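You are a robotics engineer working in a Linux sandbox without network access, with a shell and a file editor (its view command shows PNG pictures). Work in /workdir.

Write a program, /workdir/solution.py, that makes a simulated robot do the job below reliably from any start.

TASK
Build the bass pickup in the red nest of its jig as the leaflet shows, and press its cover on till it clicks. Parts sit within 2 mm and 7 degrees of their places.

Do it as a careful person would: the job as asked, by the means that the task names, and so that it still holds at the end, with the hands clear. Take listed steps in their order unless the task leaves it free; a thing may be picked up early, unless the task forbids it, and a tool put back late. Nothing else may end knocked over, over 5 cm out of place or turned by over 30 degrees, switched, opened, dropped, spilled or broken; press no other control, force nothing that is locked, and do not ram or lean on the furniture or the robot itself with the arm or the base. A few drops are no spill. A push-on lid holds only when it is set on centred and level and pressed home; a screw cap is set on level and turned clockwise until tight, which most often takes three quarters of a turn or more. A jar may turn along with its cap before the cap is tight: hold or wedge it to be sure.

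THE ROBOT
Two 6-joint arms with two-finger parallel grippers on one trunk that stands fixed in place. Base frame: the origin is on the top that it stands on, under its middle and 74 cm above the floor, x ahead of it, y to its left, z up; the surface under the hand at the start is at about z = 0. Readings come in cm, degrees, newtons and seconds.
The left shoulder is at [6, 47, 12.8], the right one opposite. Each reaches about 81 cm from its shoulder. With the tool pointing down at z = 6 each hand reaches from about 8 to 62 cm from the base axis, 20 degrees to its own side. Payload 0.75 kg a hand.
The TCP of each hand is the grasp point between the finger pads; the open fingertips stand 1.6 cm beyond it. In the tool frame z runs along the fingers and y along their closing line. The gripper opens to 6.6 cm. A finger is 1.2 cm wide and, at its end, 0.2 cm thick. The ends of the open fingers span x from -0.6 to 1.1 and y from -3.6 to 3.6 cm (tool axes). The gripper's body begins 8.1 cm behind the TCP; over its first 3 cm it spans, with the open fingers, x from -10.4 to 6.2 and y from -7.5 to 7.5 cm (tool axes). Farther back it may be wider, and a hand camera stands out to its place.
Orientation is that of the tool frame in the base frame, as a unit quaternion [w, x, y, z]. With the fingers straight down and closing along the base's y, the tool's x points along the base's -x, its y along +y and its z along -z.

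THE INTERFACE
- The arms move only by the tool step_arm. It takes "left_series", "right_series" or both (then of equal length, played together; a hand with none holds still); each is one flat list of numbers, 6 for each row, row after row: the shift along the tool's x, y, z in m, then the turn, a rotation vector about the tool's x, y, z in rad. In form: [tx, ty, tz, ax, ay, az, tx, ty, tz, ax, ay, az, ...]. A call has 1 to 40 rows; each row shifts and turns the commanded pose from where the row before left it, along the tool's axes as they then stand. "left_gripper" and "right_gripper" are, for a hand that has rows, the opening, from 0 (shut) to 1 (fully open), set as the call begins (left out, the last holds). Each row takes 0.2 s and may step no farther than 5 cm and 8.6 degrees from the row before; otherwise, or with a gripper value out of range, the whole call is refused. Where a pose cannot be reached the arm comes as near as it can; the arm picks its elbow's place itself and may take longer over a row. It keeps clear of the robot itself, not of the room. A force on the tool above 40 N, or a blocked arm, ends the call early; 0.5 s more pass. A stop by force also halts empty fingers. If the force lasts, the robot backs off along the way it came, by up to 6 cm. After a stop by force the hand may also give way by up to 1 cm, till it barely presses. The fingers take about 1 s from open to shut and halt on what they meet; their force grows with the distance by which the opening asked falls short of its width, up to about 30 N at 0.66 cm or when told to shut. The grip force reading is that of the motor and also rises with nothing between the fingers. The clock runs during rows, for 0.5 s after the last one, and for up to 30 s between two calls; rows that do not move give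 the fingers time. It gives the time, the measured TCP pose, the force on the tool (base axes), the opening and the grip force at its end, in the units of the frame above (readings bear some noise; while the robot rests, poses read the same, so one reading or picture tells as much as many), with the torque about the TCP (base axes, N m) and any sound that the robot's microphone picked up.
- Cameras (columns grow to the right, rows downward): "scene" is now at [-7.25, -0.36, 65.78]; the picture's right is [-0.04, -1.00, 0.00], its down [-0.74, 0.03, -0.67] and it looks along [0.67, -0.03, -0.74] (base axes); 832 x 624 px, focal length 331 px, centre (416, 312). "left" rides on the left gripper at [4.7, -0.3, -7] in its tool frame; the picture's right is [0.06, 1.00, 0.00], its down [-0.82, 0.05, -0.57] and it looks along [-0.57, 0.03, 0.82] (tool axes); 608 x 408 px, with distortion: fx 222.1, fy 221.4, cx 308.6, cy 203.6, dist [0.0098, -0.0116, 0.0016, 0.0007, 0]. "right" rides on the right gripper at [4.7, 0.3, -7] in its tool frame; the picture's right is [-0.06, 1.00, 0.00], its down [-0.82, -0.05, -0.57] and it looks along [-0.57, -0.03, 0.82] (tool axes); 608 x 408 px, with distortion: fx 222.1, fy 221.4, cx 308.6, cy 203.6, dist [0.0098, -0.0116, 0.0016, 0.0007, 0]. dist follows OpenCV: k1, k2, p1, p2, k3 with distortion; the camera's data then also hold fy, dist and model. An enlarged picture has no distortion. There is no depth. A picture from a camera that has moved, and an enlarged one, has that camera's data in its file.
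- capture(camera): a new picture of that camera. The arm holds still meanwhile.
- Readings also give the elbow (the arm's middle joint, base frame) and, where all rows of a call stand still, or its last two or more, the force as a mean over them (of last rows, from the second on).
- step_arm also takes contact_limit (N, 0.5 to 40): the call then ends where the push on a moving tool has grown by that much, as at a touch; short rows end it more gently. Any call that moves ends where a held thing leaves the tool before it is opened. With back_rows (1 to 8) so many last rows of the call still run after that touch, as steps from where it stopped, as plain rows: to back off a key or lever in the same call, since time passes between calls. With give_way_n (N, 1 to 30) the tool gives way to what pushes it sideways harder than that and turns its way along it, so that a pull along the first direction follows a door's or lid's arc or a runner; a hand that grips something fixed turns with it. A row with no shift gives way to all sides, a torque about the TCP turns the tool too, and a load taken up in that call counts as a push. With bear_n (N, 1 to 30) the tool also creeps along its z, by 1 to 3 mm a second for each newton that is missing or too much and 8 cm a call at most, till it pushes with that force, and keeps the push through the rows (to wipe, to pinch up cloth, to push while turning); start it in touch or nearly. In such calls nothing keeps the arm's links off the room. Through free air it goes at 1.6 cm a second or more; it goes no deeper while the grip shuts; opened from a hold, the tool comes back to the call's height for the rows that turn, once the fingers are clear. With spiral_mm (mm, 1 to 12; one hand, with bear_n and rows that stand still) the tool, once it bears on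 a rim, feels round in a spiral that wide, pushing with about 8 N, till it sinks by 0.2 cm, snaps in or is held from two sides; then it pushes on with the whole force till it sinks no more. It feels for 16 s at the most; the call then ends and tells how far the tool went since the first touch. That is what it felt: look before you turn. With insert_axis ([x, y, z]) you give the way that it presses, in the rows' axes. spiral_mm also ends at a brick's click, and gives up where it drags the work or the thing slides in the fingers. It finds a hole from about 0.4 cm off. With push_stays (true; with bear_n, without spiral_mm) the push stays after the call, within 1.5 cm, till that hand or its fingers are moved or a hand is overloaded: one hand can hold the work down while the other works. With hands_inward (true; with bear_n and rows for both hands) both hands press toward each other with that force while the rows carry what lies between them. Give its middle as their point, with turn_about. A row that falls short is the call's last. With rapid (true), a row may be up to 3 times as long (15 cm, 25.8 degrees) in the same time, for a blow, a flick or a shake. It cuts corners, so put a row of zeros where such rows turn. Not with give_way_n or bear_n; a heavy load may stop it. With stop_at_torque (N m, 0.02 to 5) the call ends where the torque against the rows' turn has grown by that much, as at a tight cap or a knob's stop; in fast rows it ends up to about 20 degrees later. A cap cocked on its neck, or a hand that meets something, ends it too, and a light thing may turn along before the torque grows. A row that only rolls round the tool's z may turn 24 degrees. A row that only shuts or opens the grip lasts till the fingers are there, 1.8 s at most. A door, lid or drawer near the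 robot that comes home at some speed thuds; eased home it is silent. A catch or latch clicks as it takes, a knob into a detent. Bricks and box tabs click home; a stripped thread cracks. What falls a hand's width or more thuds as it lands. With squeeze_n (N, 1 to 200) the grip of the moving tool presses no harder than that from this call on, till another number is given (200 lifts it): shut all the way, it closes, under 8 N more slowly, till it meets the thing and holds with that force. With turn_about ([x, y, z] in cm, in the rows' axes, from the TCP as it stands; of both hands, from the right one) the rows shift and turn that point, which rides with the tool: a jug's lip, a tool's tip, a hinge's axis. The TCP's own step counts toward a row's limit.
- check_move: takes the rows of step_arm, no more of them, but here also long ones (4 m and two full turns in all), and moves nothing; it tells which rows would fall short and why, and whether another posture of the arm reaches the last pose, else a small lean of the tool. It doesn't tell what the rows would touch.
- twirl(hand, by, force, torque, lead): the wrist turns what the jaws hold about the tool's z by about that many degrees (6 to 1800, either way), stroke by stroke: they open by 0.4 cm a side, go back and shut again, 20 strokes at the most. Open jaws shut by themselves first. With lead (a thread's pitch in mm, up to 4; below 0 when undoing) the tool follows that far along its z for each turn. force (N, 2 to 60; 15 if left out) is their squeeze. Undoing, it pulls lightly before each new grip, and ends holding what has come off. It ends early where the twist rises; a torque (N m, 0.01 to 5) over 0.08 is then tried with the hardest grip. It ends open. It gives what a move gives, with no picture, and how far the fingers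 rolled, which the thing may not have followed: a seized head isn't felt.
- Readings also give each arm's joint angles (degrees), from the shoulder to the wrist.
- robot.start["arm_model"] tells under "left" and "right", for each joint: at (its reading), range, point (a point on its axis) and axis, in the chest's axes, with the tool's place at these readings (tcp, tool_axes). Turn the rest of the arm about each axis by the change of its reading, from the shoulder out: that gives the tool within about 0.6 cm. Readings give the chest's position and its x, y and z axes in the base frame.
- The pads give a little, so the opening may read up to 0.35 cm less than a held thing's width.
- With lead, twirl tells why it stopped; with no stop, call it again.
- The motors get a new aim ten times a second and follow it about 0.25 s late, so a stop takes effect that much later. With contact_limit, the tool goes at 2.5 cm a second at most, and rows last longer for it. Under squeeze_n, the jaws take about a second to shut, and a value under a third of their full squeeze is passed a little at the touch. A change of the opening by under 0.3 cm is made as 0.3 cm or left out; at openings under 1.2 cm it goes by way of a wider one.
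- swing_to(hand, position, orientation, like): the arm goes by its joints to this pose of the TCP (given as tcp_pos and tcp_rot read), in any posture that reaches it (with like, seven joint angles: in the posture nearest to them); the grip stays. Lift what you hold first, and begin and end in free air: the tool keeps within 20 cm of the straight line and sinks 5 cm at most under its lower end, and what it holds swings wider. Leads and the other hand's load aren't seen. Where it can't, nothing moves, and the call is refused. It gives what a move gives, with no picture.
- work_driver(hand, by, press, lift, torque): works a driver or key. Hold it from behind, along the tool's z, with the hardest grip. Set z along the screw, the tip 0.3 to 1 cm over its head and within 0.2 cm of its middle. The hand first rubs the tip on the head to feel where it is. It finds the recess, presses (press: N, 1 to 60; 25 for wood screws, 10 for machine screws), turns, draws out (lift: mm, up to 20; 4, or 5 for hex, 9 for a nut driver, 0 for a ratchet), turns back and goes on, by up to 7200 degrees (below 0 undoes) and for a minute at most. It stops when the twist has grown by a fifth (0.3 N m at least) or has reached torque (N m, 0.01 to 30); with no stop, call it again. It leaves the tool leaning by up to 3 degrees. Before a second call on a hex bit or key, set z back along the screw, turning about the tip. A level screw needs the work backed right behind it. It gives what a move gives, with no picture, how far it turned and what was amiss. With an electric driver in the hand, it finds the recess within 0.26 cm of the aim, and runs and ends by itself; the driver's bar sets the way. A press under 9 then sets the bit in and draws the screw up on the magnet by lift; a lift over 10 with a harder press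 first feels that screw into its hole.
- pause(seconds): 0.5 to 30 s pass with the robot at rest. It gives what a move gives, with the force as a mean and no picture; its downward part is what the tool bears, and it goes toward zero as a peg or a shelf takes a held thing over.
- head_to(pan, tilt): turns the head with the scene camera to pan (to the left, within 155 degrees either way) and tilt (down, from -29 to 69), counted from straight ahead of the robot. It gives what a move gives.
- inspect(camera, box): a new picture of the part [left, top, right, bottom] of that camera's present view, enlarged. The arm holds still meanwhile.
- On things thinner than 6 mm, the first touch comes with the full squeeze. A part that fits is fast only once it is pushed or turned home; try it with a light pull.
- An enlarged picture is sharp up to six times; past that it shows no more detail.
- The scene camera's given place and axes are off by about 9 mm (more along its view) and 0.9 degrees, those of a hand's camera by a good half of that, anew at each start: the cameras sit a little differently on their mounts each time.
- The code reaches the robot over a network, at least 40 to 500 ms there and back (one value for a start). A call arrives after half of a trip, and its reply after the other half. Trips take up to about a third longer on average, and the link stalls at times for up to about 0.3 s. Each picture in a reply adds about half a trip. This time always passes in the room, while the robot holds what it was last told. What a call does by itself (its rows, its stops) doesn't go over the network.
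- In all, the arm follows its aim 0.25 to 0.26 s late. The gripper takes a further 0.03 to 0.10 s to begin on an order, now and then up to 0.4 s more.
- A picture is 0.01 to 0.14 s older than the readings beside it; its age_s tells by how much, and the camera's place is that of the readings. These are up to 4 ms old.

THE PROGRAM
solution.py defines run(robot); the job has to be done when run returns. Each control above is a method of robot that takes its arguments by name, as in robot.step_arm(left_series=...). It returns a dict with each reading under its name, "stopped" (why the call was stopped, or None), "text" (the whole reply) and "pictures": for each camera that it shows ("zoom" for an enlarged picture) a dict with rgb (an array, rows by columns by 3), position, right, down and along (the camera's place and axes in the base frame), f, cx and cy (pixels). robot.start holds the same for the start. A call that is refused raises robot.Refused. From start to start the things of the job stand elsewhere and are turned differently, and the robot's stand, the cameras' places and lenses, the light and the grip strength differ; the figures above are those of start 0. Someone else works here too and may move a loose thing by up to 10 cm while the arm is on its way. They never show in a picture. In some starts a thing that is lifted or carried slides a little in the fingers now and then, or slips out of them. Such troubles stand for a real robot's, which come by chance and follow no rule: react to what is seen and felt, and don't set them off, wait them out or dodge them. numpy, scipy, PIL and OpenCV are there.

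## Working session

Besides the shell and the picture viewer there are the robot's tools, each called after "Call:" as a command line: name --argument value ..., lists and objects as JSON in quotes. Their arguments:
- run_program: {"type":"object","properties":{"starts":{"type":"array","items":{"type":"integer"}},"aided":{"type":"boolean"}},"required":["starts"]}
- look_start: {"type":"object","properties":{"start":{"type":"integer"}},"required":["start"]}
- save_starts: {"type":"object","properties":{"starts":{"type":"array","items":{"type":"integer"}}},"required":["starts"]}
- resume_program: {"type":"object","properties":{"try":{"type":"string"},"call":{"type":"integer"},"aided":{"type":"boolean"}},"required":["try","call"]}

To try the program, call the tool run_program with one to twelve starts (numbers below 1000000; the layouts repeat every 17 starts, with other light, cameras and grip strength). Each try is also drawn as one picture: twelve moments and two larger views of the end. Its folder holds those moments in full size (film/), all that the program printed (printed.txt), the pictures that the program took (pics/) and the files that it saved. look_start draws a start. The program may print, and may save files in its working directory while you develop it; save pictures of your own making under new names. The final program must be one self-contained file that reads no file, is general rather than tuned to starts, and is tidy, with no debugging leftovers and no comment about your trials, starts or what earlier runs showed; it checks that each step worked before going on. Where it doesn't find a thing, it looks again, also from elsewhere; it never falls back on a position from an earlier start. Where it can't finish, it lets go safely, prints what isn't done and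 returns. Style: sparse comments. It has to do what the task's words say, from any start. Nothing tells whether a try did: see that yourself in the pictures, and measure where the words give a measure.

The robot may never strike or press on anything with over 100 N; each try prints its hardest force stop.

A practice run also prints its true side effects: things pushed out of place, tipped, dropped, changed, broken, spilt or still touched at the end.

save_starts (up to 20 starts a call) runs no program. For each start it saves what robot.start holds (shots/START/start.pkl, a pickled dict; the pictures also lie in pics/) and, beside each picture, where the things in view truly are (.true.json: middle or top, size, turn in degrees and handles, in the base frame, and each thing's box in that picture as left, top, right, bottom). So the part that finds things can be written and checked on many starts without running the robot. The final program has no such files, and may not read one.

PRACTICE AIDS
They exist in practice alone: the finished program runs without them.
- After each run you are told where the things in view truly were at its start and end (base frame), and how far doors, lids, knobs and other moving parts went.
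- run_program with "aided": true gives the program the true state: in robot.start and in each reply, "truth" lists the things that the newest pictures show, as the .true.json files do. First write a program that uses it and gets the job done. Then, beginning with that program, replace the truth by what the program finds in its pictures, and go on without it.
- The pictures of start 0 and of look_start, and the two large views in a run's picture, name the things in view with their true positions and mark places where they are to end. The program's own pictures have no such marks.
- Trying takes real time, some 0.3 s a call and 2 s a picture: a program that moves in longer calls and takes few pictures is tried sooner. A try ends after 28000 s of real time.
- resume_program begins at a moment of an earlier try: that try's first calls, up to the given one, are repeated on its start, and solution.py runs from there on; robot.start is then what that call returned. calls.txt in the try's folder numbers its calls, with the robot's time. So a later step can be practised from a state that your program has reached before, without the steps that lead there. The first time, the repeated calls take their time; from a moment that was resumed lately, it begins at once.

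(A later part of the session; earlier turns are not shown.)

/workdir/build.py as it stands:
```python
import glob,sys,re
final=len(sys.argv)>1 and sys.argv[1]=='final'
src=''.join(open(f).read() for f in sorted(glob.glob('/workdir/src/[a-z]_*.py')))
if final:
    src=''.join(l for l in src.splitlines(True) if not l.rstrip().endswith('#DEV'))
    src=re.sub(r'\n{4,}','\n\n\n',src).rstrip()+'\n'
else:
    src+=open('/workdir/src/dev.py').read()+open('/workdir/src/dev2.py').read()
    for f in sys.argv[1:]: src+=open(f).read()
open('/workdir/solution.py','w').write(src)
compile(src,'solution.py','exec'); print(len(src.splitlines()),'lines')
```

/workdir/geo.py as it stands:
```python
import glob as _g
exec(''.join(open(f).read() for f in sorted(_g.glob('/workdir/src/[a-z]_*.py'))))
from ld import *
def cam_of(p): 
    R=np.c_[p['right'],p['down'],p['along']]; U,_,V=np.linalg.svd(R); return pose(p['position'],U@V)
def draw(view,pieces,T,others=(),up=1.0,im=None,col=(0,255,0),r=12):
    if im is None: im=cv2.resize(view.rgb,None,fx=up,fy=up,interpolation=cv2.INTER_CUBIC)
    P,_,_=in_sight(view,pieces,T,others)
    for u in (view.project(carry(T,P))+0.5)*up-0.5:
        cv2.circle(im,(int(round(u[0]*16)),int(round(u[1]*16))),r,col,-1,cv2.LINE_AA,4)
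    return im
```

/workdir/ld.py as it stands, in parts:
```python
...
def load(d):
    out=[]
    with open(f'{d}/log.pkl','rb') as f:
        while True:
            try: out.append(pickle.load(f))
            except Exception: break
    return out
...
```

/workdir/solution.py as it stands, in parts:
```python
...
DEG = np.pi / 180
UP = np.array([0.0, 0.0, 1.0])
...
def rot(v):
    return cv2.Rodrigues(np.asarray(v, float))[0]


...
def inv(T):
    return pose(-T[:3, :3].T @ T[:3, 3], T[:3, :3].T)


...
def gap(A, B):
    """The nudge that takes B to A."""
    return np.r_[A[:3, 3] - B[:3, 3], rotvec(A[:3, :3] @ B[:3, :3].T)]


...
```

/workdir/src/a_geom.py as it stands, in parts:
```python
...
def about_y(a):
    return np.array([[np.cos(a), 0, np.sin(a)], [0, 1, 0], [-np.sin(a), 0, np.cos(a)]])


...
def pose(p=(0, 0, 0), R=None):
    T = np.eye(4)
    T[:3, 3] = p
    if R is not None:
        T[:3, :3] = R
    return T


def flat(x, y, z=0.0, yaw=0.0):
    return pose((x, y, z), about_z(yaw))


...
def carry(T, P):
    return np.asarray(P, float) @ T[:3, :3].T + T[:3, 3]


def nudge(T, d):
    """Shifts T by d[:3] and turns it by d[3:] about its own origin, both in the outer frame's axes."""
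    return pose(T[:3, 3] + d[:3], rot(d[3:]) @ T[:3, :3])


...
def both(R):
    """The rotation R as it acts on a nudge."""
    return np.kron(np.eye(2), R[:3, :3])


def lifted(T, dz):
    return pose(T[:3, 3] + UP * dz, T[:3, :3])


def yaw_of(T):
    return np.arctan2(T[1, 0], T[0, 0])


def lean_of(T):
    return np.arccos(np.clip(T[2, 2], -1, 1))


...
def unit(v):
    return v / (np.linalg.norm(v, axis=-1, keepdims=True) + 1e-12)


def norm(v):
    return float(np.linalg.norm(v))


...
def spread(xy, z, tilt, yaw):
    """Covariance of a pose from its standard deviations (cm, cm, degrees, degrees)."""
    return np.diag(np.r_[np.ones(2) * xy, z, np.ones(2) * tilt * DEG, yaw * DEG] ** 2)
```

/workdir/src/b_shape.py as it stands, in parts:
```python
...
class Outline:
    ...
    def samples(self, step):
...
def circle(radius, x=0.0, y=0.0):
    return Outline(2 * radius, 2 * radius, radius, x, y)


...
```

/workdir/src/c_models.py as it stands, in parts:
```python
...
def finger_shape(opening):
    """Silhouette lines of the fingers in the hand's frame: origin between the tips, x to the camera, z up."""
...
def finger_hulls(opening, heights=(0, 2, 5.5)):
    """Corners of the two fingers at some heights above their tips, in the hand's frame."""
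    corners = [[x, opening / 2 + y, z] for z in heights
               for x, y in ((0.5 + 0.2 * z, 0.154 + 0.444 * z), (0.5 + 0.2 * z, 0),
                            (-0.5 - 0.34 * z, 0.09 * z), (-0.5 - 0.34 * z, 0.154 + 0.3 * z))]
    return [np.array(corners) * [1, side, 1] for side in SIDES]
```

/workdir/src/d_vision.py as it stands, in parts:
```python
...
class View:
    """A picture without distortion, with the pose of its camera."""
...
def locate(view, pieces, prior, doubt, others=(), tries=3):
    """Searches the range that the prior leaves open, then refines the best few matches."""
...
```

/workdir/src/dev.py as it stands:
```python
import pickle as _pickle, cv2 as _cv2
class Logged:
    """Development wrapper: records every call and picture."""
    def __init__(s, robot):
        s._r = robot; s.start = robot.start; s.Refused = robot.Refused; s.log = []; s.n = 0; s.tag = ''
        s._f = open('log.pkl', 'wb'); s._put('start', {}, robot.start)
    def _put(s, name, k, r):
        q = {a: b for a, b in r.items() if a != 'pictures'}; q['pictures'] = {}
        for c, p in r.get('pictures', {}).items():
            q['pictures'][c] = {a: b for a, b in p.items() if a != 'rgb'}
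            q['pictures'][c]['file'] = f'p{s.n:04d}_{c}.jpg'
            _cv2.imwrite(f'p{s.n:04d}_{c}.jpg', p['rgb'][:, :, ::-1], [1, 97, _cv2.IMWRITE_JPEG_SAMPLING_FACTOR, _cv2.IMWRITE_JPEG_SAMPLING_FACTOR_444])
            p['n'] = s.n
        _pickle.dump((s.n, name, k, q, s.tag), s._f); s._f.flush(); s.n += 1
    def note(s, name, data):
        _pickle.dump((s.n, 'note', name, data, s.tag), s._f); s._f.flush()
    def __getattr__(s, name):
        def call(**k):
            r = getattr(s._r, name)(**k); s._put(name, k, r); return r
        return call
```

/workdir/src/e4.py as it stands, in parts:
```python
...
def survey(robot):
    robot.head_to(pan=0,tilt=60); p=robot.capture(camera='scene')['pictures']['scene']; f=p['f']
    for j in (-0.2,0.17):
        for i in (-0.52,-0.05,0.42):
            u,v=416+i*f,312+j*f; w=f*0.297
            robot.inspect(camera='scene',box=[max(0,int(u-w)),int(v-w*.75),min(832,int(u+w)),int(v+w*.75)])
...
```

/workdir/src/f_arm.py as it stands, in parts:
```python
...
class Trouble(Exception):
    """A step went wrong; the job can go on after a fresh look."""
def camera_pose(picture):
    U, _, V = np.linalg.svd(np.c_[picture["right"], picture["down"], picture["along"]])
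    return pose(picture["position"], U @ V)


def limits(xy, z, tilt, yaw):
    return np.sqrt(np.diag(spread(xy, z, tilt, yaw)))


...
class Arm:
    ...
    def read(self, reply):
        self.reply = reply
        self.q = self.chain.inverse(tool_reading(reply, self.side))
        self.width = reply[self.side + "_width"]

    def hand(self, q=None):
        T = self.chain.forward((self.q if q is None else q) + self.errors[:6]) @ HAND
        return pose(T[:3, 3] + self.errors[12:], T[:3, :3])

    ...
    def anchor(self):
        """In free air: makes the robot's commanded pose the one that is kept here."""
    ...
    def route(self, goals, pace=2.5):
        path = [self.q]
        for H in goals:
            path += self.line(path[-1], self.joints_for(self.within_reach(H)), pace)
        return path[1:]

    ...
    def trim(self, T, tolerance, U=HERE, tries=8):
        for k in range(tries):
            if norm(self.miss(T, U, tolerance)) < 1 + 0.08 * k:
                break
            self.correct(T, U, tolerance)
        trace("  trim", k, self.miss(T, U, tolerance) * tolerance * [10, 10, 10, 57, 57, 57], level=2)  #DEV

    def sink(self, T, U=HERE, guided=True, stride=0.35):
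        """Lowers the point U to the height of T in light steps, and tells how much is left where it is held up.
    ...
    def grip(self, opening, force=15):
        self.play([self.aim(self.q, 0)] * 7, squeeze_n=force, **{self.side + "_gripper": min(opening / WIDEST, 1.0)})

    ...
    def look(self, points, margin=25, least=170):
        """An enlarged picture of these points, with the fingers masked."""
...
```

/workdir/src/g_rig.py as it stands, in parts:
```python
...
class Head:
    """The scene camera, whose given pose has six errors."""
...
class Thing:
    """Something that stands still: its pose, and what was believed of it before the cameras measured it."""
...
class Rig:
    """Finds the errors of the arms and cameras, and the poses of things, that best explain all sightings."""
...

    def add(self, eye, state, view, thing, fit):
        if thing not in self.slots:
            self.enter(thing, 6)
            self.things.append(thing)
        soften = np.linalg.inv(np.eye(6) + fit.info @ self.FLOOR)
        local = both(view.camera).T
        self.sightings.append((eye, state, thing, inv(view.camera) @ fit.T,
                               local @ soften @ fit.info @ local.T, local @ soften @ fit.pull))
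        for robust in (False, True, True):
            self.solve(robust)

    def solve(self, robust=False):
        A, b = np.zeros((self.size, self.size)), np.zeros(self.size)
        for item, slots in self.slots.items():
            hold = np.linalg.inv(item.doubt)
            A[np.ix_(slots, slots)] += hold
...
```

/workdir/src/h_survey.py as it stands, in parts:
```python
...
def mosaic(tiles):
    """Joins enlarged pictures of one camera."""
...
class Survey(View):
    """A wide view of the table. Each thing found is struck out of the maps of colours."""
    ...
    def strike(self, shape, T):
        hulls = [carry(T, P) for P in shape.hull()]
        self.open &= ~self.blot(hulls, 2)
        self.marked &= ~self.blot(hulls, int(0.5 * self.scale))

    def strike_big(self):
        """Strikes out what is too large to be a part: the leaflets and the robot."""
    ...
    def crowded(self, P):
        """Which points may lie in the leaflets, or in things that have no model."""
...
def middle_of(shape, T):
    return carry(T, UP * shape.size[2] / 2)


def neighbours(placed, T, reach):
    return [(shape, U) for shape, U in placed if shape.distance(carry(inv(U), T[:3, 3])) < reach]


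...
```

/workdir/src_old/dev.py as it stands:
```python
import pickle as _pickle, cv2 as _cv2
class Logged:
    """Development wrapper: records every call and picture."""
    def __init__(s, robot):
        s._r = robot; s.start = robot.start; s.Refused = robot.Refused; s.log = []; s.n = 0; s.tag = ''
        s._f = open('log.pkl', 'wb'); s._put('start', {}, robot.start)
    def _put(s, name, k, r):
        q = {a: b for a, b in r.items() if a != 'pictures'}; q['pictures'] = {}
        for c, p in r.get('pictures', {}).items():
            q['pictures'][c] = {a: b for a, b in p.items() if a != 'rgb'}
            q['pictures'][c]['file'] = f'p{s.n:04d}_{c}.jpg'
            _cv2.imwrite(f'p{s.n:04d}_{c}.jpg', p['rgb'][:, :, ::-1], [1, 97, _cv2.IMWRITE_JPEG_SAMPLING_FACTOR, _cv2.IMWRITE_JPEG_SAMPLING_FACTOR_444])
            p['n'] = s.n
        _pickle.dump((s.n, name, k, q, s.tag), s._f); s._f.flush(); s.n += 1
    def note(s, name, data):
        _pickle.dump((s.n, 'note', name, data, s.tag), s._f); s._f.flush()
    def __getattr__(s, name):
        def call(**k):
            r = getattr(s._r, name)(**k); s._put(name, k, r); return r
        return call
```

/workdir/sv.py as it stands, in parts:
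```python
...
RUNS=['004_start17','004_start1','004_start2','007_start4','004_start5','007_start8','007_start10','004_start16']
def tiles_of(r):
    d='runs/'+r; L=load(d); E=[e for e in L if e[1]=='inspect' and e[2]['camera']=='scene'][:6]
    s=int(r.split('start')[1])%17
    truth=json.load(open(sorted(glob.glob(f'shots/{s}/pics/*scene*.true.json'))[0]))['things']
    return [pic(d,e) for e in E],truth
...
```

```bash
cd /workdir && cat > src/dev2.py <<'EOF'

LOUD = 1
_R = None
def trace(*a, level=1):
    s = ' '.join(np.array2string(np.asarray(x, float), precision=2, suppress_small=True, separator=' ') if isinstance(x, np.ndarray)
                 else f'{x:.2f}' if isinstance(x, float) else str(x) for x in a)
    if _R is not None:
        with open('trace.txt', 'a') as f: f.write(f'{_R.n:4d} {s}\n')
    if level < LOUD: print(s)
def note(name, **data):
    if _R is not None: _R.note(name, data)
_run = run
def run(robot):
    global _R
    import time, traceback
    _R = Logged(robot); t0 = time.time()
    try: _run(_R)
    except Exception:
        trace(traceback.format_exc()); print(traceback.format_exc()[-600:])
    print(f'calls {_R.n} real {time.time()-t0:.0f}s cpu {time.process_time():.0f}s')
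EOF
cat > src/i_plan.py <<'EOF'

# ---------------------------------------------------------------- planning grasps and paths

# Grips per shape: turn of the closing line, width, heights of the fingertips and shifts from the middle, with costs.
GRIPS = {
    BASE: [(0, 4.8, {0.27: 0}, {0: 0, 0.8: 0.3, 1.5: 0.6, 2.5: 1.5})],
    MAGNET: [(0, 1.19, {0.42: 0}, {0: 0, 1: 0.4, 2: 1.2})],
    SPACER: [(0, 0.495, {0.42: 0}, {0: 0, 1: 0.2, 2: 0.6, 2.6: 1.2}), (90, 6.0, {0.42: 1.5, 0.2: 1.6}, {0: 0, 0.25: 0.3})],
    COIL: [(0, 2.3, {0.5: 0, 0.88: 0.6}, {0: 0, 1: 0.4, 2: 1.0, 2.8: 1.8})],
    POLE: [(0, 0.95, {1.15: 0, 1.45: 0.5}, {0: 0, 0.2: 0.6})],
    COVER: [(0, 5.3, {1.0: 0, 1.55: 0.5}, {0: 0, 1: 0.3, 2: 0.9, 3: 1.8})]}
LEANS = (0, 8, 16, 25, 35, 55)
TURN_OVER = rot([np.pi, 0, 0])
BODY = np.array([[x, y, z] for x in (-3.5, 0, 3.5) for y in np.linspace(-7.5, 7.5, 7) for z in (9.7, 13)]
                + [[x, y, z] for x, low in ((-10.4, 10.5), (-8, 9.7), (-5.5, 9.7), (6.2, 8.5)) for y in (-2.8, 0, 2.8)
                   for z in (low, 13.5)]
                + [[x, y, z] for x in (-3, 3) for y in (-3, 3) for z in (17, 21)])


def finger_points(opening):
    corners = np.vstack(finger_hulls(opening, (0, 0.3, 0.7, 1.2, 2, 3, 4.2, 5.5))).reshape(-1, 4, 3)
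    return np.vstack([corners[:, a] + t * (corners[:, b] - corners[:, a])
                      for a, b in ((0, 3), (1, 2)) for t in (0, 0.25, 0.5, 0.75, 1)])


def grasps(shape):
    """Cost, width and pose of the hand in the part's frame, the best first."""
    found = []
    for turn, width, tips, shifts in GRIPS[shape]:
        for (tip, a), (shift, b), lean in itertools.product(tips.items(), shifts.items(), LEANS):
            if lean * DEG < 0.3 + 2 * (shape.solids[-1][1] - tip - 0.25) * (shape is not BASE) or shape is SPACER:
                for x, angle in itertools.product({shift, -shift}, {lean * DEG, -lean * DEG}):
                    G = pose((x - 0.15 * np.sin(angle), 0, tip + 0.5 * abs(np.sin(angle))), about_y(angle))
                    found.append((a + b + lean / (25 if shape is POLE else 12), width, flat(0, 0, 0, turn * DEG) @ G))
    return sorted(found, key=lambda grasp: grasp[0])


def likenesses(shape, T):
    """The poses that look the same as T."""
    turns = [flat(0, 0, 0, a) for a in np.linspace(0, 2 * np.pi, 16 if shape is POLE else 2, endpoint=False)]
    if lean_of(T) > 1:
        turns += [U @ pose(UP * shape.size[2], TURN_OVER) for U in turns]
    return [T @ U for U in turns]


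def tightness(room):
    return np.inf if room < -0.04 else 3.0 * np.exp(-room / 0.13)


class Room:
    """What a hand has to keep clear of."""

    def __init__(self, placed, survey, arms):
        self.placed, self.survey = placed, survey
        self.columns = [((0, 0), 3.0, 99), ((0, 0), 5.5, 2)]
        for arm in arms:
            self.columns += [(arm.chain.shoulder[:2], 6.5, 16), (arm.chain.shoulder[:2], 10.5, 1.5)]

    def distance(self, P):
        low, high = P.min(0), P.max(0)
        room = P[:, 2].min() + 0.15
        for shape, T in self.placed:
            if norm(np.maximum(0, np.maximum(low - T[:3, 3], T[:3, 3] - high))) < shape.size.max() / 2 + 3:
                room = min(room, shape.distance(carry(inv(T), P)).min())
        for middle, radius, top in self.columns:
            room = min(room, np.maximum(np.linalg.norm(P[:, :2] - middle, axis=1) - radius, P[:, 2] - top).min())
        return room

    def cost(self, H, opening):
        fingers, body = carry(H, finger_points(opening)), carry(H, BODY)
        if fingers[:, 2].min() < 0.03:
            return np.inf
        cost = tightness(self.distance(fingers)) + tightness((self.distance(body) - 0.5) / 5)
        return cost + 20 * self.survey.crowded(np.vstack([fingers, body])).mean() ** 0.5

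    def passage(self, H, opening, load):
        """The cost of passing through a pose at speed."""
        P = carry(H, np.vstack([*finger_hulls(opening), BODY, load]))
        return 3 * max(0, 1.2 - self.distance(P)) + 20 * self.survey.crowded(P - UP).mean() ** 0.5


class Move:
    """A part's way from start to end in one grasp; it is let go of this much (drop) above the end."""

    def __init__(self, cost, arm, part, G, width, start, opening, end, drop):
        self.cost, self.arm, self.part, self.G, self.width = cost, arm, part, G, width
        self.turn, self.opening, self.end, self.drop = inv(part.T) @ start, opening, end, drop


def loose_by(width):
    return min(max(width + 0.5, 1.25), WIDEST)


def best_move(arms, part, ends, here, there, most_drop=0.0, bound=12.0):
    """The cheapest way to bring a part to one of the ends, given as (cost, pose), or None."""
    best = None
    for grip_cost, width, G in grasps(part.shape):
        for arm in arms:
            take = min_take(arm, likenesses(part.shape, part.T), G, width, here, bound - grip_cost)
            if take is None:
                continue
            put = min_put(arm, ends, G, width, there, most_drop, bound - grip_cost - take[0])
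            if put is not None:
                bound = grip_cost + take[0] + put[0]
                best = Move(bound, arm, part, G, width, *take[1:], *put[1:])
    return best


def by_strain(arm, poses, G, bound):
    level = [(cost, T) for cost, T in poses if cost < bound and (T @ G)[2, 2] > 0.5 and abs((T @ G)[2, 1]) < 0.3]
    return sorted(((cost + arm.strain(T @ G), T) for cost, T in level), key=lambda item: item[0])


def min_take(arm, starts, G, width, room, bound):
    best = None
    for strain, T in by_strain(arm, [(0, T) for T in starts], G, bound):
        for spare, extra in ((1.0, 0), (0.6, 0.4), (0.35, 1.0)):
            opening = min(max(width + spare, 1.2 - extra / 4), WIDEST)
            if strain + extra < bound and (cost := strain + extra + room.cost(T @ G, opening)) < bound:
                bound, best = cost, (cost, T, opening)
    return best


def min_put(arm, ends, G, width, room, most_drop, bound):
    best = None
    for strain, T in by_strain(arm, ends, G, bound):
        for drop in np.arange(0, most_drop + 0.01, 0.05):
            if strain + 3 * drop >= bound:
                break
            if (cost := strain + 3 * drop + room.cost(lifted(T, drop) @ G, loose_by(width)) / 2) < bound:
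                bound, best = cost, (cost, T, drop)
    return best
EOF
cat > src/j_job.py <<'EOF'

# ---------------------------------------------------------------- the job

CARRY_HEIGHT = 6.3
COIL_FLOOR = GROOVE_FLOOR + BAR_HEIGHT
FAR_OFF = spread(5, 0.04, 0.5, 30)


class Seat:
    """Where a part belongs: its pose on its carrier, and from how high above that the way is tight."""

    def __init__(self, shape, carrier, U, entry, most_drop=0.0):
        self.shape, self.carrier, self.ideal, self.entry, self.most_drop = shape, carrier, U, entry, most_drop
        self.found = None

    def place(self):
        """The seat's pose on the jig."""
        return self.ideal if self.carrier is None else self.carrier.found @ self.ideal


def seats():
    """The steps of the leaflet."""
    base = Seat(BASE, None, flat(0, 0, NEST_FLOOR), NEST_TOP - NEST_FLOOR)
    bars = [Seat(shape, base, flat(0, y, GROOVE_FLOOR), BASE_TOP - GROOVE_FLOOR)
            for shape, y in ((MAGNET, 0), (SPACER, SIDE_GROOVE), (SPACER, -SIDE_GROOVE))]
    coils = [Seat(COIL, base, flat(0, ROW * y, COIL_FLOOR), PIN_TOP - COIL_FLOOR, 0.45) for y in SIDES]
    depth = COIL_FLOOR + COIL_HEIGHT - BASE_TOP
    poles = [Seat(POLE, coil, flat(x, 0, BASE_TOP - COIL_FLOOR), depth, 1.2) for coil in coils for x in HOLES]
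    return [[base], bars[:1], bars[1:], coils, poles, [Seat(COVER, base, flat(0, 0, FLANGE), 2.25)]]


def corners(shape, T):
    return carry(T, shape.size * np.array(list(itertools.product((-0.5, 0.5), (-0.5, 0.5), (0, 1)))))


def at_height(H, z):
    return lifted(H, max(0, z - H[2, 3]))


def levelled(T, floor):
    """The nearest pose that lies flat on a level face at this height."""
    k = np.abs(T[2, :3]).argmax()
    axis = T[:3, k] * np.sign(T[2, k])
    R = rot(np.cross(axis, UP)) @ T[:3, :3]
    return pose((*T[:2, 3], floor), R)


class Bench:
    """What the robot knows of the table, and its ways of looking at it."""

    def __init__(self, robot):
        self.robot, self.head = robot, Head()
        self.arms = [Arm(robot, side) for side in ("left", "right")]
        self.steps = seats()
        self.jig = self.rig = self.survey = None
        self.things = []

    def seated(self):
        return [seat for step in self.steps for seat in step if seat.found is not None]

    def placed(self, but=None):
        built = [(seat.shape, self.jig.T @ seat.found) for seat in self.seated()]
        return [(JIG, self.jig.T)] + built + [(thing.shape, thing.T) for thing in self.things if thing is not but]

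    def room(self, but=None):
        return Room(self.placed(but), self.survey, self.arms)

    def park(self, arm):
        side = np.sign(arm.chain.shoulder[1])
        H = flat(28 if side > 0 else 22, 50 * side, 22, np.pi)
        if arm.adrift:
            arm.anchor()
        if norm(arm.hand()[:3, 3] - H[:3, 3]) > 6:
            hub = flat(27, 30 * side, 20, np.pi)
            arm.go(at_height(arm.hand(), 12), *[hub] * (side * arm.hand()[1, 3] < 25), H, pace=4.5)

    def measure_fingers(self, arm):
        """Finds where the camera sits on the hand, from the fingers at two openings."""
        T, doubt = HERE, arm.doubt[6:12, 6:12]
        for opening in (WIDEST / 2, WIDEST):
            arm.grip(opening)
            picture = self.robot.inspect(camera=arm.side, box=[194, 130, 424, 284])["pictures"]["zoom"]
            fit = locate(View(picture, arm.mount), [(finger_shape(arm.width), HERE)], T, doubt, tries=6)
            trace("fingers", arm.side, fit.score, gap(fit.T, HERE) * [1, 1, 1, 57, 57, 57])  #DEV
            T, doubt = fit.T, np.linalg.inv(np.linalg.inv(doubt) + fit.info)
        arm.mount, arm.doubt[6:12, 6:12] = inv(T) @ arm.mount, doubt + spread(0.02, 0.02, 0.1, 0.1)

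    def overview(self):
        """A sharp picture of the whole table."""
        for arm in self.arms:
            self.park(arm)
        self.robot.head_to(pan=0, tilt=60)
        lens, tiles = self.robot.start["pictures"]["scene"], []
        size = np.array(lens["rgb"].shape[1::-1])
        for middle in itertools.product((-0.52, -0.05, 0.42), (-0.2, 0.17)):
            box = [np.clip(size / 2 + lens["f"] * (middle + side * np.array([0.297, 0.223])), 0, size) for side in SIDES]
            tiles.append(self.robot.inspect(camera="scene", box=np.ravel(box).astype(int).tolist())["pictures"]["zoom"])
        self.given = camera_pose(tiles[0])
        self.survey = Survey(mosaic(tiles), self.head.camera(self.given))

    def find_jig(self):
        fit = self.survey.jig()
        if fit is None or fit.score < 0.4:
            raise Trouble("the jig is not to be seen")
        self.jig = Thing(JIG, flat(*fit.T[:2, 3], 0, yaw_of(fit.T)), spread(5, 0.02, 0.05, 30))
        self.rig.add(self.head, self.given, self.survey, self.jig, fit)
        self.survey.camera = self.head.camera(self.given)

    def find_parts(self):
        survey, self.things = self.survey, []
        survey.camera = self.head.camera(self.given)
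        for shape, T in self.placed():
            survey.strike(shape, T)
        survey.strike_big()
        wanted = [RACK, REST] + [seat.shape for step in self.steps for seat in step if seat.found is None]
        sightings = []
        for shape in (RACK, BASE, COVER, COIL, REST, MAGNET, SPACER, POLE):
            if count := wanted.count(shape):
                others = self.placed()
                fits = survey.poles(count, others, 0.5) if shape is POLE else survey.parts(shape, count, others, 0.5)
                for fit in fits:
                    self.things.append(self.resting(shape, fit.T, others))
                    sightings.append((self.things[-1], fit))
                trace("found", shape.name, len(fits), "of", count, *[np.r_[fit.T[:3, 3], fit.score] for fit in fits])  #DEV
        for thing, fit in sightings:
            self.rig.add(self.head, self.given, survey, thing, fit)
        survey.camera = self.head.camera(self.given)

    def resting(self, shape, T, others):
        """A thing seen at T, which most likely lies flat on the table or on a fixture."""
        k = np.abs(T[2, :3]).argmax()
        middle = middle_of(shape, T)
        foot = middle[2] - shape.size[k] / 2
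        floors = [0] + [other.solids[0][1] for other, U in neighbours(others, T, 0.3) if other in (JIG, RACK)]
        floor = min(floors, key=lambda z: abs(z - foot))
        if abs(T[2, k]) < np.cos(2.5 * DEG) or abs(floor - foot) > 0.4:
            return Thing(shape, T, spread(5, 0.3, 4, 30))
        R = rot(np.cross(T[:3, k] * np.sign(T[2, k]), UP)) @ T[:3, :3]
        T = pose(np.r_[middle[:2], floor + shape.size[k] / 2] - R[:, 2] * shape.size[2] / 2, R)
        return Thing(shape, T, spread(5, 0.04, 0.7, 1 if shape is POLE and k == 2 else 30))

    def sight(self, arm, thing, view=None, others=(), least=0.5):
        """Measures a thing with a hand's camera, and gives its pose as it is from the arm's present posture."""
        doubt = self.rig.doubt(arm, arm.q, thing)
        if view is None:
            off = np.sqrt(np.linalg.eigvalsh(doubt[:3, :3])[-1]) / norm(thing.T[:3, 3] - arm.camera(arm.q)[:3, 3])
            view = arm.look(corners(thing.shape, thing.T), 15 + 2.5 * off * arm.lens["f"])
        near = [(shape, U) for shape, U in neighbours(self.placed(thing), thing.T, thing.shape.size[0] / 2 + 2)
                if U is not thing.T]
        fit = locate(view, [(thing.shape, HERE)], thing.T, doubt, near + list(others))
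        trace(" sight", thing.shape.name, fit.score, fit.count, fit.surprise, gap(fit.T, thing.T) * [10, 10, 10, 57, 57, 57])  #DEV
        note("fit", shape=thing.shape.name, T=fit.T, prior=thing.T, doubt=doubt, camera=view.camera, others=[(s.name, U) for s, U in near + list(others)], score=fit.score)  #DEV
        if fit.score < least:
            return None
        T = self.rig.add(arm, arm.q, view, thing, fit)
        view.camera = arm.camera(arm.q)
        return T

    def calibrate(self, arm):
        """Looks at the jig from several postures, which tells the errors of the arm's readings."""
        out = self.jig.T[:3, 3] - arm.chain.shoulder
        azimuth, reach, seen = np.arctan2(out[1], out[0]), np.hypot(*out[:2]), 0
        for turn, height, lean in ((0, 13, 0), (55, 10, 0), (0, 8, -20), (-55, 10, 0), (-20, 7, 12), (20, 7, 0)):
            H = flat(*self.jig.T[:2, 3], height, azimuth + np.pi + turn * DEG) @ pose(R=about_y(-lean * DEG))
            H[:2, 3] += H[:2, 0] * height * np.tan((14 - lean) * DEG) - unit(out[:2]) * max(0, reach - 58)
            arm.go(at_height(arm.hand(), height), H, pace=4.5)
            seen += self.sight(arm, self.jig) is not None
        trace("errors", arm.side, arm.errors * np.r_[[57] * 6, 1, 1, 1, 57, 57, 57, 1, 1, 1])  #DEV
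        if seen < 3:
            raise Trouble(f"the {arm.side} hand's camera does not show the jig")

    def prepare(self):
        for arm in self.arms:
            self.park(arm)
            self.measure_fingers(arm)
        self.rig = Rig([self.head, *self.arms])
        self.overview()
        self.find_jig()
        for arm in self.arms:
            self.calibrate(arm)
            self.park(arm)
        self.find_parts()

    def travel(self, arm, goal, load=np.zeros((0, 3)), opening=None, but=None):
        """Takes a hand over the things to a pose above them, as low as the way is clear."""
        for other in self.arms:
            if other is not arm:
                self.park(other)
        room, start, options = self.room(but), arm.hand(), []
        for height, via_hub in itertools.product((CARRY_HEIGHT, 9.5, 13), (False, True)):
            goals = [at_height(start, height), at_height(goal, height), goal]
            if via_hub:
                goals[1:1] = [pose((27, 0.35 * arm.chain.shoulder[1], height), H[:3, :3]) for H in (start, goal)]
            cost = 0.1 * height + 0.5 * via_hub
            if cost < min([c for c, _ in options], default=np.inf):
                path = arm.route(goals[:-1])[len(arm.route(goals[:1])) - 1:]
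                options.append((cost + max(room.passage(arm.hand(q), arm.width, load) for q in path), goals))
        cost, goals = min(options, key=lambda option: option[0])
        trace(" travel", cost, len(goals), goals[0][2, 3], level=2)  #DEV
        arm.go(*goals, pace=2.5 if len(load) else 4.0, opening=opening)


class Job(Bench):
    """Picks the parts up and puts them in their seats."""

    def take(self, move):
        """Picks a part up, and gives its pose in the hand."""
        arm, part, G = move.arm, move.part, move.turn @ move.G
        self.travel(arm, at_height(part.T @ G, part.T[2, 3] + 5.5), opening=move.opening)
        T = self.sight(arm, part)
        if T is not None:
            tops = [corners(shape, U)[:, 2].max() for shape, U in [(part.shape, T)] + neighbours(self.placed(part), T @ G, 1.5)]
            rise = max(tops) + 0.5 - carry(T @ G, finger_points(move.opening))[:, 2].min()
            arm.go(lifted(T @ G, rise))
            T = self.sight(arm, part)
        if T is None:
            raise Trouble(f"the {part.shape.name} is not where it was")
        arm.trim(lifted(T @ G, rise), CLOSE * [1, 1, 3, 1, 1, 1])
        left = arm.sink(T @ G, stride=0.7)
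        arm.trim(T @ G, limits(0.06, 0.04, 1.0, 1.0), tries=4)
        trace(" at grasp", left, gap(arm.hand(), T @ G) * [10, 10, 10, 57, 57, 57])  #DEV
        if abs((arm.hand() @ inv(G))[2, 3] - T[2, 3]) > 0.15:
            raise Trouble(f"the fingers do not get down beside the {part.shape.name}")
        held = inv(arm.hand()) @ T @ move.turn
        arm.grip(0, 15)
        trace(" gripped", arm.width, arm.reply[arm.side + "_grasp_force"], gap(arm.hand(), T @ G) * [10, 10, 10, 57, 57, 57])  #DEV
        self.things.remove(part)
        if not move.width - 0.4 < arm.width < move.width + 0.2:
            raise Trouble(f"the {part.shape.name} is not in the fingers")
        ideal = inv(move.G)
        off = gap(held, ideal) * [1, 0, 1, 0, 1, 0]
        arm.go(lifted(arm.hand(), 1.0))
        return nudge(ideal, off)

    def in_hand(self, arm, shape, held, view):
        """Measures how a part sits in the fingers."""
        R = both(arm.hand())
        for doubt in (np.array([0.06, 0.02, 0.03, 0.3, 1.0, 0.3]), np.array([0.4, 0.04, 0.3, 1.0, 6.0, 1.0])):
            doubt = R @ np.diag(doubt * [1, 1, 1, DEG, DEG, DEG]) ** 2 @ R.T
            fit = locate(view, [(shape, HERE)], arm.hand() @ held, doubt)
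            trace(" in hand", fit.score, fit.count, fit.surprise, gap(inv(arm.hand()) @ fit.T, held) * [10, 10, 10, 57, 57, 57])  #DEV
            note("fit", shape=shape.name, T=fit.T, prior=arm.hand() @ held, doubt=doubt, camera=view.camera, others=[], score=fit.score)  #DEV
            if fit.score > 0.5 and fit.surprise < 25:
                return inv(arm.hand()) @ fit.T
        raise Trouble(f"the {shape.name} is no longer in the fingers")

    def measure(self, view, J, seat, doubt, others=()):
        """Fits a part that is in or near its seat, given the jig's pose."""
        rest = [(other.shape, J @ other.found) for other in self.seated() if other is not seat]
        prior = J @ (seat.place() if seat.found is None else seat.found)
        fit = locate(view, [(seat.shape, HERE)], prior, doubt, [(JIG, J), *rest, *others])
        trace(" measure", seat.shape.name, fit.score, fit.count, fit.surprise, gap(inv(J) @ fit.T, seat.place()) * [10, 10, 10, 57, 57, 57])  #DEV
        note("fit", shape=seat.shape.name, T=fit.T, prior=prior, doubt=doubt, camera=view.camera, others=[(s.name, U) for s, U in [(JIG, J), *rest, *others]], score=fit.score)  #DEV
        return fit

    def line_up(self, arm, seat, held):
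        """Looks at a held part over its seat, and gives the seat's pose and the part's pose in the hand."""
        view = arm.look(np.vstack([corners(BASE, self.jig.T @ flat(0, 0, NEST_FLOOR)), corners(seat.shape, arm.hand() @ held)]))
        held = self.in_hand(arm, seat.shape, held, view)
        J = self.sight(arm, self.jig, view, [(seat.shape, arm.hand() @ held)], 0.4)
        if J is None:
            raise Trouble("the jig is hidden")
        if seat.carrier is not None:
            fit = self.measure(view, J, seat.carrier, spread(0.04, 0.01, 0.1, 0.4), [(seat.shape, arm.hand() @ held)])
            if fit.score > 0.4:
                self.shift(seat.carrier, inv(J) @ fit.T)
        return J @ seat.place(), held

    def shift(self, seat, U):
        """Notes a seated part's new pose on the jig, which what it carries shares."""
        change = U @ inv(seat.found)
        for other in self.seated():
            link = other
            while link not in (seat, None):
                link = link.carrier
            if link is seat:
                other.found = change @ other.found

    def insert(self, move, seat, held):
        arm, shape = move.arm, seat.shape
        turn = inv(self.jig.T @ seat.place()) @ move.end
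        turn = flat(0, 0, 0, yaw_of(turn) if shape is POLE else np.pi * round(yaw_of(turn) / np.pi))
        tolerance = limits(0.025, 0.1, 0.8 if shape is POLE else 0.4, 8 if shape is POLE else 0.25)
        self.travel(arm, lifted(self.jig.T @ seat.place() @ turn, seat.entry + 1.2) @ inv(held), corners(shape, held))
        T, held = self.line_up(arm, seat, held)
        for attempt in range(4):
            arm.go(lifted(T @ turn, seat.entry + 0.3) @ inv(held))
            T, held = self.line_up(arm, seat, held)
            arm.trim(lifted(T @ turn, seat.entry + 0.22), tolerance, held)
            left = arm.sink(lifted(T @ turn, move.drop), held)
            trace(" sunk", shape.name, left, gap(arm.hand() @ held, T @ turn) * [10, 10, 10, 57, 57, 57])  #DEV
            if left + move.drop < seat.entry - 0.2 and left < (0.6 if shape is COVER else 0.15):
                break
        else:
            raise Trouble(f"the {shape.name} does not go in")
        self.let_go(arm, move.width)
        view = arm.look(corners(JIG, self.jig.T), 0)
        J = self.sight(arm, self.jig, view, [(shape, T)], 0.4)
        fit = self.measure(view, J, seat, spread(0.1, 0.2, 2, 1))
        seat.found = inv(J) @ fit.T

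    def let_go(self, arm, width):
        arm.grip(loose_by(width))
        arm.go(lifted(arm.hand(), 0.6), lifted(arm.hand(), 3.5), pace=1.0)

    def set_down(self, move, held):
        arm, shape = move.arm, move.part.shape
        self.travel(arm, lifted(move.end, 2.5) @ inv(held), corners(shape, held))
        held = self.in_hand(arm, shape, held, arm.look(corners(shape, arm.hand() @ held)))
        arm.go(lifted(move.end, 0.7) @ inv(held))
        left = arm.sink(lifted(move.end, -0.25), held)
        trace(" set down", left - 0.25)  #DEV
        T = arm.hand() @ held
        self.let_go(arm, move.width)
        self.things.append(Thing(shape, flat(*T[:2, 3], 0, yaw_of(T)), spread(0.2, 0.04, 0.7, 2)))

    def seat_move(self, part, seat, bound=12.0):
        ends = [(0, T) for T in likenesses(seat.shape, self.jig.T @ seat.place())]
        room = self.room(part)
        return best_move(self.arms, part, ends, room, room, seat.most_drop, bound)

    def relay_move(self, part, seat):
        """A move to a free spot of the table, from where the part is easier to bring to its seat."""
        room, shape = self.room(part), part.shape
        rim = np.vstack([circle(r).samples(0.8)[0] for r in (0.5, shape.size[0] / 2 + 0.5)])
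        spots = []
        for x, y in itertools.product(np.arange(14, 42, 2.0), np.arange(-20, 28, 2.0)):
            P = np.c_[rim + [x, y], np.full(len(rim), 3.0)]
            free = min(Room(room.placed, room.survey, self.arms).distance(P * [1, 1, 0.1]), 9)
            far = max(norm(arm.chain.shoulder[:2] - [x, y]) for arm in self.arms)
            if np.hypot(x, y) > 18 and not self.survey.crowded(P * [1, 1, 0.1]).any():
                free = min(other.distance(carry(inv(U), P * [1, 1, 0.05])).min() for other, U in room.placed)
                if free > 0.5:
                    spots.append((2 * np.exp(-free / 1.2) + max(0, far - 52) / 4, x, y))
        ends = []
        for cost, x, y in sorted(spots)[:4]:
            for yaw in np.arange(0, np.pi, np.pi if shape is POLE else np.pi / 6):
                onward = self.seat_move(Thing(shape, flat(x, y, 0, yaw), None), seat, 8) if seat else None
                if onward or not seat:
                    ends += [(cost + (onward.cost if seat else 0), T) for T in likenesses(shape, flat(x, y, 0, yaw))]
        return best_move(self.arms, part, ends, room, room, 0, 25)

    def fill(self, step):
        """Fills one seat of a step, or brings a part nearer to that."""
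        options = [(self.seat_move(part, seat), seat) for seat in step if seat.found is None
                   for part in self.things if part.shape is seat.shape][:99]
        parts = [part for part in self.things if part.shape is step[0].shape]
        if not parts:
            raise Trouble(f"no {step[0].shape.name} is to be seen")
        seat = next(seat for seat in step if seat.found is None)
        moves = [move for move in (self.seat_move(part, seat) for part in parts) if move]
        move = min(moves, key=lambda move: move.cost, default=None)
        if move is not None:
            trace("MOVE", seat.shape.name, move.arm.side, move.cost, move.part.T[:3, 3], "G", gap(move.G, HERE) * [1, 1, 1, 57, 57, 57], move.opening, move.drop)  #DEV
            self.insert(move, seat, self.take(move))
            return
        moves = [move for move in (self.relay_move(part, seat) for part in parts[:1]) if move]
        if not moves:
            raise Trouble(f"no way to get at the {seat.shape.name}")
        move = moves[0]
        trace("RELAY", seat.shape.name, move.arm.side, move.cost, move.part.T[:3, 3], move.end[:2, 3], "G", gap(move.G, HERE) * [1, 1, 1, 57, 57, 57], move.opening)  #DEV
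        self.set_down(move, self.take(move))


def run(robot):
    job = Job(robot)
    job.prepare()
    for step in job.steps:
        while any(seat.found is None for seat in step):
            job.fill(step)
EOF
python3 - <<'EOF'
import re
p='/workdir/src/j_job.py'; s=open(p).read()
s=s.replace('''        options = [(self.seat_move(part, seat), seat) for seat in step if seat.found is None
                   for part in self.things if part.shape is seat.shape][:99]
''','')
s=s.replace('''            free = min(Room(room.placed, room.survey, self.arms).distance(P * [1, 1, 0.1]), 9)
''','')
open(p,'w').write(s)
p='/workdir/src/g_rig.py'; s=open(p).read()
s=s.replace('''    def add(self, eye, state, view, thing, fit):
''','''    def add(self, eye, state, view, thing, fit):
        """Takes in a sighting, and gives the thing's pose with the errors that are peculiar to this sighting."""
''')
s=s.replace('''            self.solve(robust)

''','''            self.solve(robust)
        camera = eye.camera(state)
        force = fit.info @ gap(camera @ inv(view.camera) @ fit.T, thing.T) + fit.pull
        return nudge(thing.T, np.linalg.solve(fit.info + np.linalg.inv(2 * self.FLOOR), force))

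''')
open(p,'w').write(s)
EOF
python3 build.py
```

```text
1692 lines
```

Call:
run_program --starts '[0]'

```text
start 0: the program ran to its end; ended at 1 s after 1 calls; force stops 0; side effects: none; picture: runs/008_start0/film.png
truly, at the start (base frame, cm): pickup base plate middle [20.1, 5.5, 1.0], turned -66.0 degrees; bar magnet middle [35.1, -3.9, 0.5], turned -31.0 degrees; maple spacer middle [45.7, 18.6, 0.5], turned 144.0 degrees; wound coil middle [18.3, 22.3, 0.6], turned -168.0 degrees; maple spacer middle [16.4, -20.3, 0.5], turned 75.0 degrees; wound coil middle [34.4, 35.3, 0.6], turned -112.0 degrees; pole piece middle [47.1, 5.1, 1.1], turned -54.0 degrees; pole piece middle [20.9, -21.3, 1.1], turned 67.0 degrees; pole piece middle [38.4, -10.5, 1.1], turned -39.0 degrees; pole piece middle [29.1, -15.8, 1.1], turned -160.0 degrees; pole piece middle [35.7, 25.6, 1.1], turned -94.0 degrees; pole piece middle [62.0, -4.6, 1.1], turned 9.0 degrees; pole piece middle [44.7, 12.5, 1.1], turned -43.0 degrees; pole piece middle [19.8, 14.4, 1.1], turned 159.0 degrees; pickup cover middle [45.4, -4.9, 1.2], turned -103.0 degrees; leaflet middle [61.7, 21.7, 13.3], turned -92.0 degrees
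truly, at the end (base frame, cm): pickup base plate middle [20.1, 5.5, 1.0], turned -66.0 degrees; bar magnet middle [35.1, -3.9, 0.5], turned -31.0 degrees; maple spacer middle [45.7, 18.6, 0.5], turned 144.0 degrees; wound coil middle [18.3, 22.3, 0.6], turned -168.0 degrees; maple spacer middle [16.4, -20.3, 0.5], turned 75.0 degrees; wound coil middle [34.4, 35.3, 0.6], turned -112.0 degrees; pole piece middle [47.1, 5.1, 1.1], turned -54.0 degrees; pole piece middle [20.9, -21.3, 1.1], turned 67.0 degrees; pole piece middle [38.4, -10.5, 1.1], turned -39.0 degrees; pole piece middle [29.1, -15.8, 1.1], turned -160.0 degrees; pole piece middle [35.7, 25.6, 1.1], turned -94.0 degrees; pole piece middle [62.0, -4.6, 1.1], turned 9.0 degrees; pole piece middle [44.7, 12.5, 1.1], turned -43.0 degrees; pole piece middle [19.8, 14.4, 1.1], turned 159.0 degrees; pickup cover middle [45.4, -4.9, 1.2], turned -103.0 degrees; leaflet middle [61.7, 21.7, 13.3], turned -92.0 degrees
Traceback (most recent call last):
  File "solution.py", line 1689, in run
    try: _run(_R)
         ~~~~^^^^
  File "solution.py", line 1649, in run
    job.prepare()
    ~~~~~~~~~~~^^
  File "solution.py", line 1459, in prepare
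    self.park(arm)
    ~~~~~~~~~^^^^^
  File "solution.py", line 1360, in park
    arm.go(at_height(arm.hand(), 12), *[hub] * (side * arm.hand()[1, 3] < 25), H, pace=4.5)
                                       ~~~~~~^~~~~~~~~~~~~~~~~~~~~~~~~~~~~~~~
TypeError: can't multiply sequence by non-int of type 'numpy.bool'

calls 2 real 0s cpu 1s
```

```bash
cd /workdir && sed -i 's/\*\[hub\] \* (side \* arm.hand()\[1, 3\] < 25), H/*([hub] if side * arm.hand()[1, 3] < 25 else []), H/' src/j_job.py && python3 build.py && cat > pl.py <<'EOF'
# offline planner test on surveyed layouts
import sys,time,pickle
from sv import *
import geo
geo.trace=lambda *a,level=1: print('   ',*[np.round(x,2) if isinstance(x,(float,np.ndarray)) else x for x in a]) if level<1 else None
geo.note=lambda *a,**k:None
class R: pass
def job_of(r):
    s=int(r.split('start')[1])%17
    rb=R(); rb.start=pickle.load(open(f'shots/{s}/start.pkl','rb')); job=Job(rb); job.rig=Rig([job.head,*job.arms])
    T,truth=tiles_of(r); job.given=cam_of(T[0]); job.survey=Survey(mosaic(T),job.given); job.find_jig(); job.find_parts(); return job
if __name__=='__main__':
  for r in [RUNS[int(k)] for k in sys.argv[1:]] or RUNS:
    job=job_of(r); print(r,job.jig.T[:3,3],len(job.things))
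    for step in job.steps:
        for seat in step:
            t0=time.time()
            for k in range(3):
                parts=[p for p in job.things if p.shape is seat.shape]
                mv=min([m for m in (job.seat_move(p,seat) for p in parts) if m],key=lambda m:m.cost,default=None)
                kind='direct'
                if mv is None and parts: mv=job.relay_move(parts[0],seat); kind='relay'
                if mv is None: print('  NONE',seat.shape.name,[p.T[:3,3] for p in parts]); break
                print(f'  {kind} {seat.shape.name[:6]} {mv.arm.side[0]} c={mv.cost:.1f} at',mv.part.T[:3,3].round(1),'G',(gap(mv.G,HERE)*[1,1,1,57,57,57]).round(1),f'op {mv.opening:.2f} drop {mv.drop:.2f}',mv.end[:2,3].round(0) if kind=='relay' else '',f'{time.time()-t0:.1f}s')
                job.things.remove(mv.part)
                if kind=='direct': break
                job.things.append(Thing(seat.shape,mv.end,None))
            seat.found=seat.place()
EOF
python3 pl.py 0
```

```text
1692 lines
004_start17 [33.14 12.84 -0.01] 17
  direct base p l c=0.3 at [19.3  5.3 -0. ] G [0.  0.  0.3 0.  0.  0. ] op 5.80 drop 0.00  0.0s
  direct magnet l c=1.1 at [34.3 -4.1 -0. ] G [0.  0.  0.4 0.  0.  0. ] op 2.19 drop 0.00  0.0s
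  direct spacer l c=1.2 at [45.  18.5 -0. ] G [2.  0.  0.4 0.  0.  0. ] op 1.50 drop 0.00  0.1s
  direct spacer r c=3.1 at [ 15.5 -20.5  -0. ] G [  0.1   0.    0.6   0.  -24.9   0. ] op 1.50 drop 0.00  0.1s
  direct coil l c=0.1 at [33.7 35.2  0. ] G [0.  0.  0.5 0.  0.  0. ] op 3.30 drop 0.00  0.0s
  direct coil l c=2.5 at [17.5 22.2  0. ] G [0.  0.  0.9 0.  0.  0. ] op 3.30 drop 0.45  0.7s
  direct pole p l c=2.5 at [34.9 25.5  0. ] G [0.  0.  1.4 0.  0.  0. ] op 1.95 drop 0.55  50.0s
  direct pole p l c=2.5 at [18.9 14.2  0. ] G [0.  0.  1.4 0.  0.  0. ] op 1.95 drop 0.55  44.6s
  direct pole p l c=2.5 at [43.9 12.3  0. ] G [0.  0.  1.4 0.  0.  0. ] op 1.95 drop 0.55  36.9s
  direct pole p l c=2.9 at [46.4  5.   0. ] G [-0.   0.   1.5  0.   8.   0. ] op 1.95 drop 0.55  28.9s
  direct pole p r c=3.4 at [ 37.6 -10.7   0. ] G [-0.   0.   1.6  0.  15.9  0. ] op 1.95 drop 0.55  19.0s
  direct pole p r c=3.6 at [ 20.  -21.6  -0. ] G [-0.1  0.   1.7  0.  24.9  0. ] op 1.95 drop 0.55  13.2s
  direct pole p r c=3.8 at [ 28.2 -16.   -0. ] G [-0.1  0.   1.7  0.  24.9  0. ] op 1.95 drop 0.55  9.2s
  direct pole p r c=4.3 at [61.3 -4.8  0. ] G [-0.1  0.   1.7  0.  34.8  0. ] op 1.95 drop 0.55  0.8s
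  direct cover r c=2.4 at [44.7 -5.1  0. ] G [  0.1   0.    1.2   0.  -24.9   0. ] op 6.30 drop 0.00  0.1s
```

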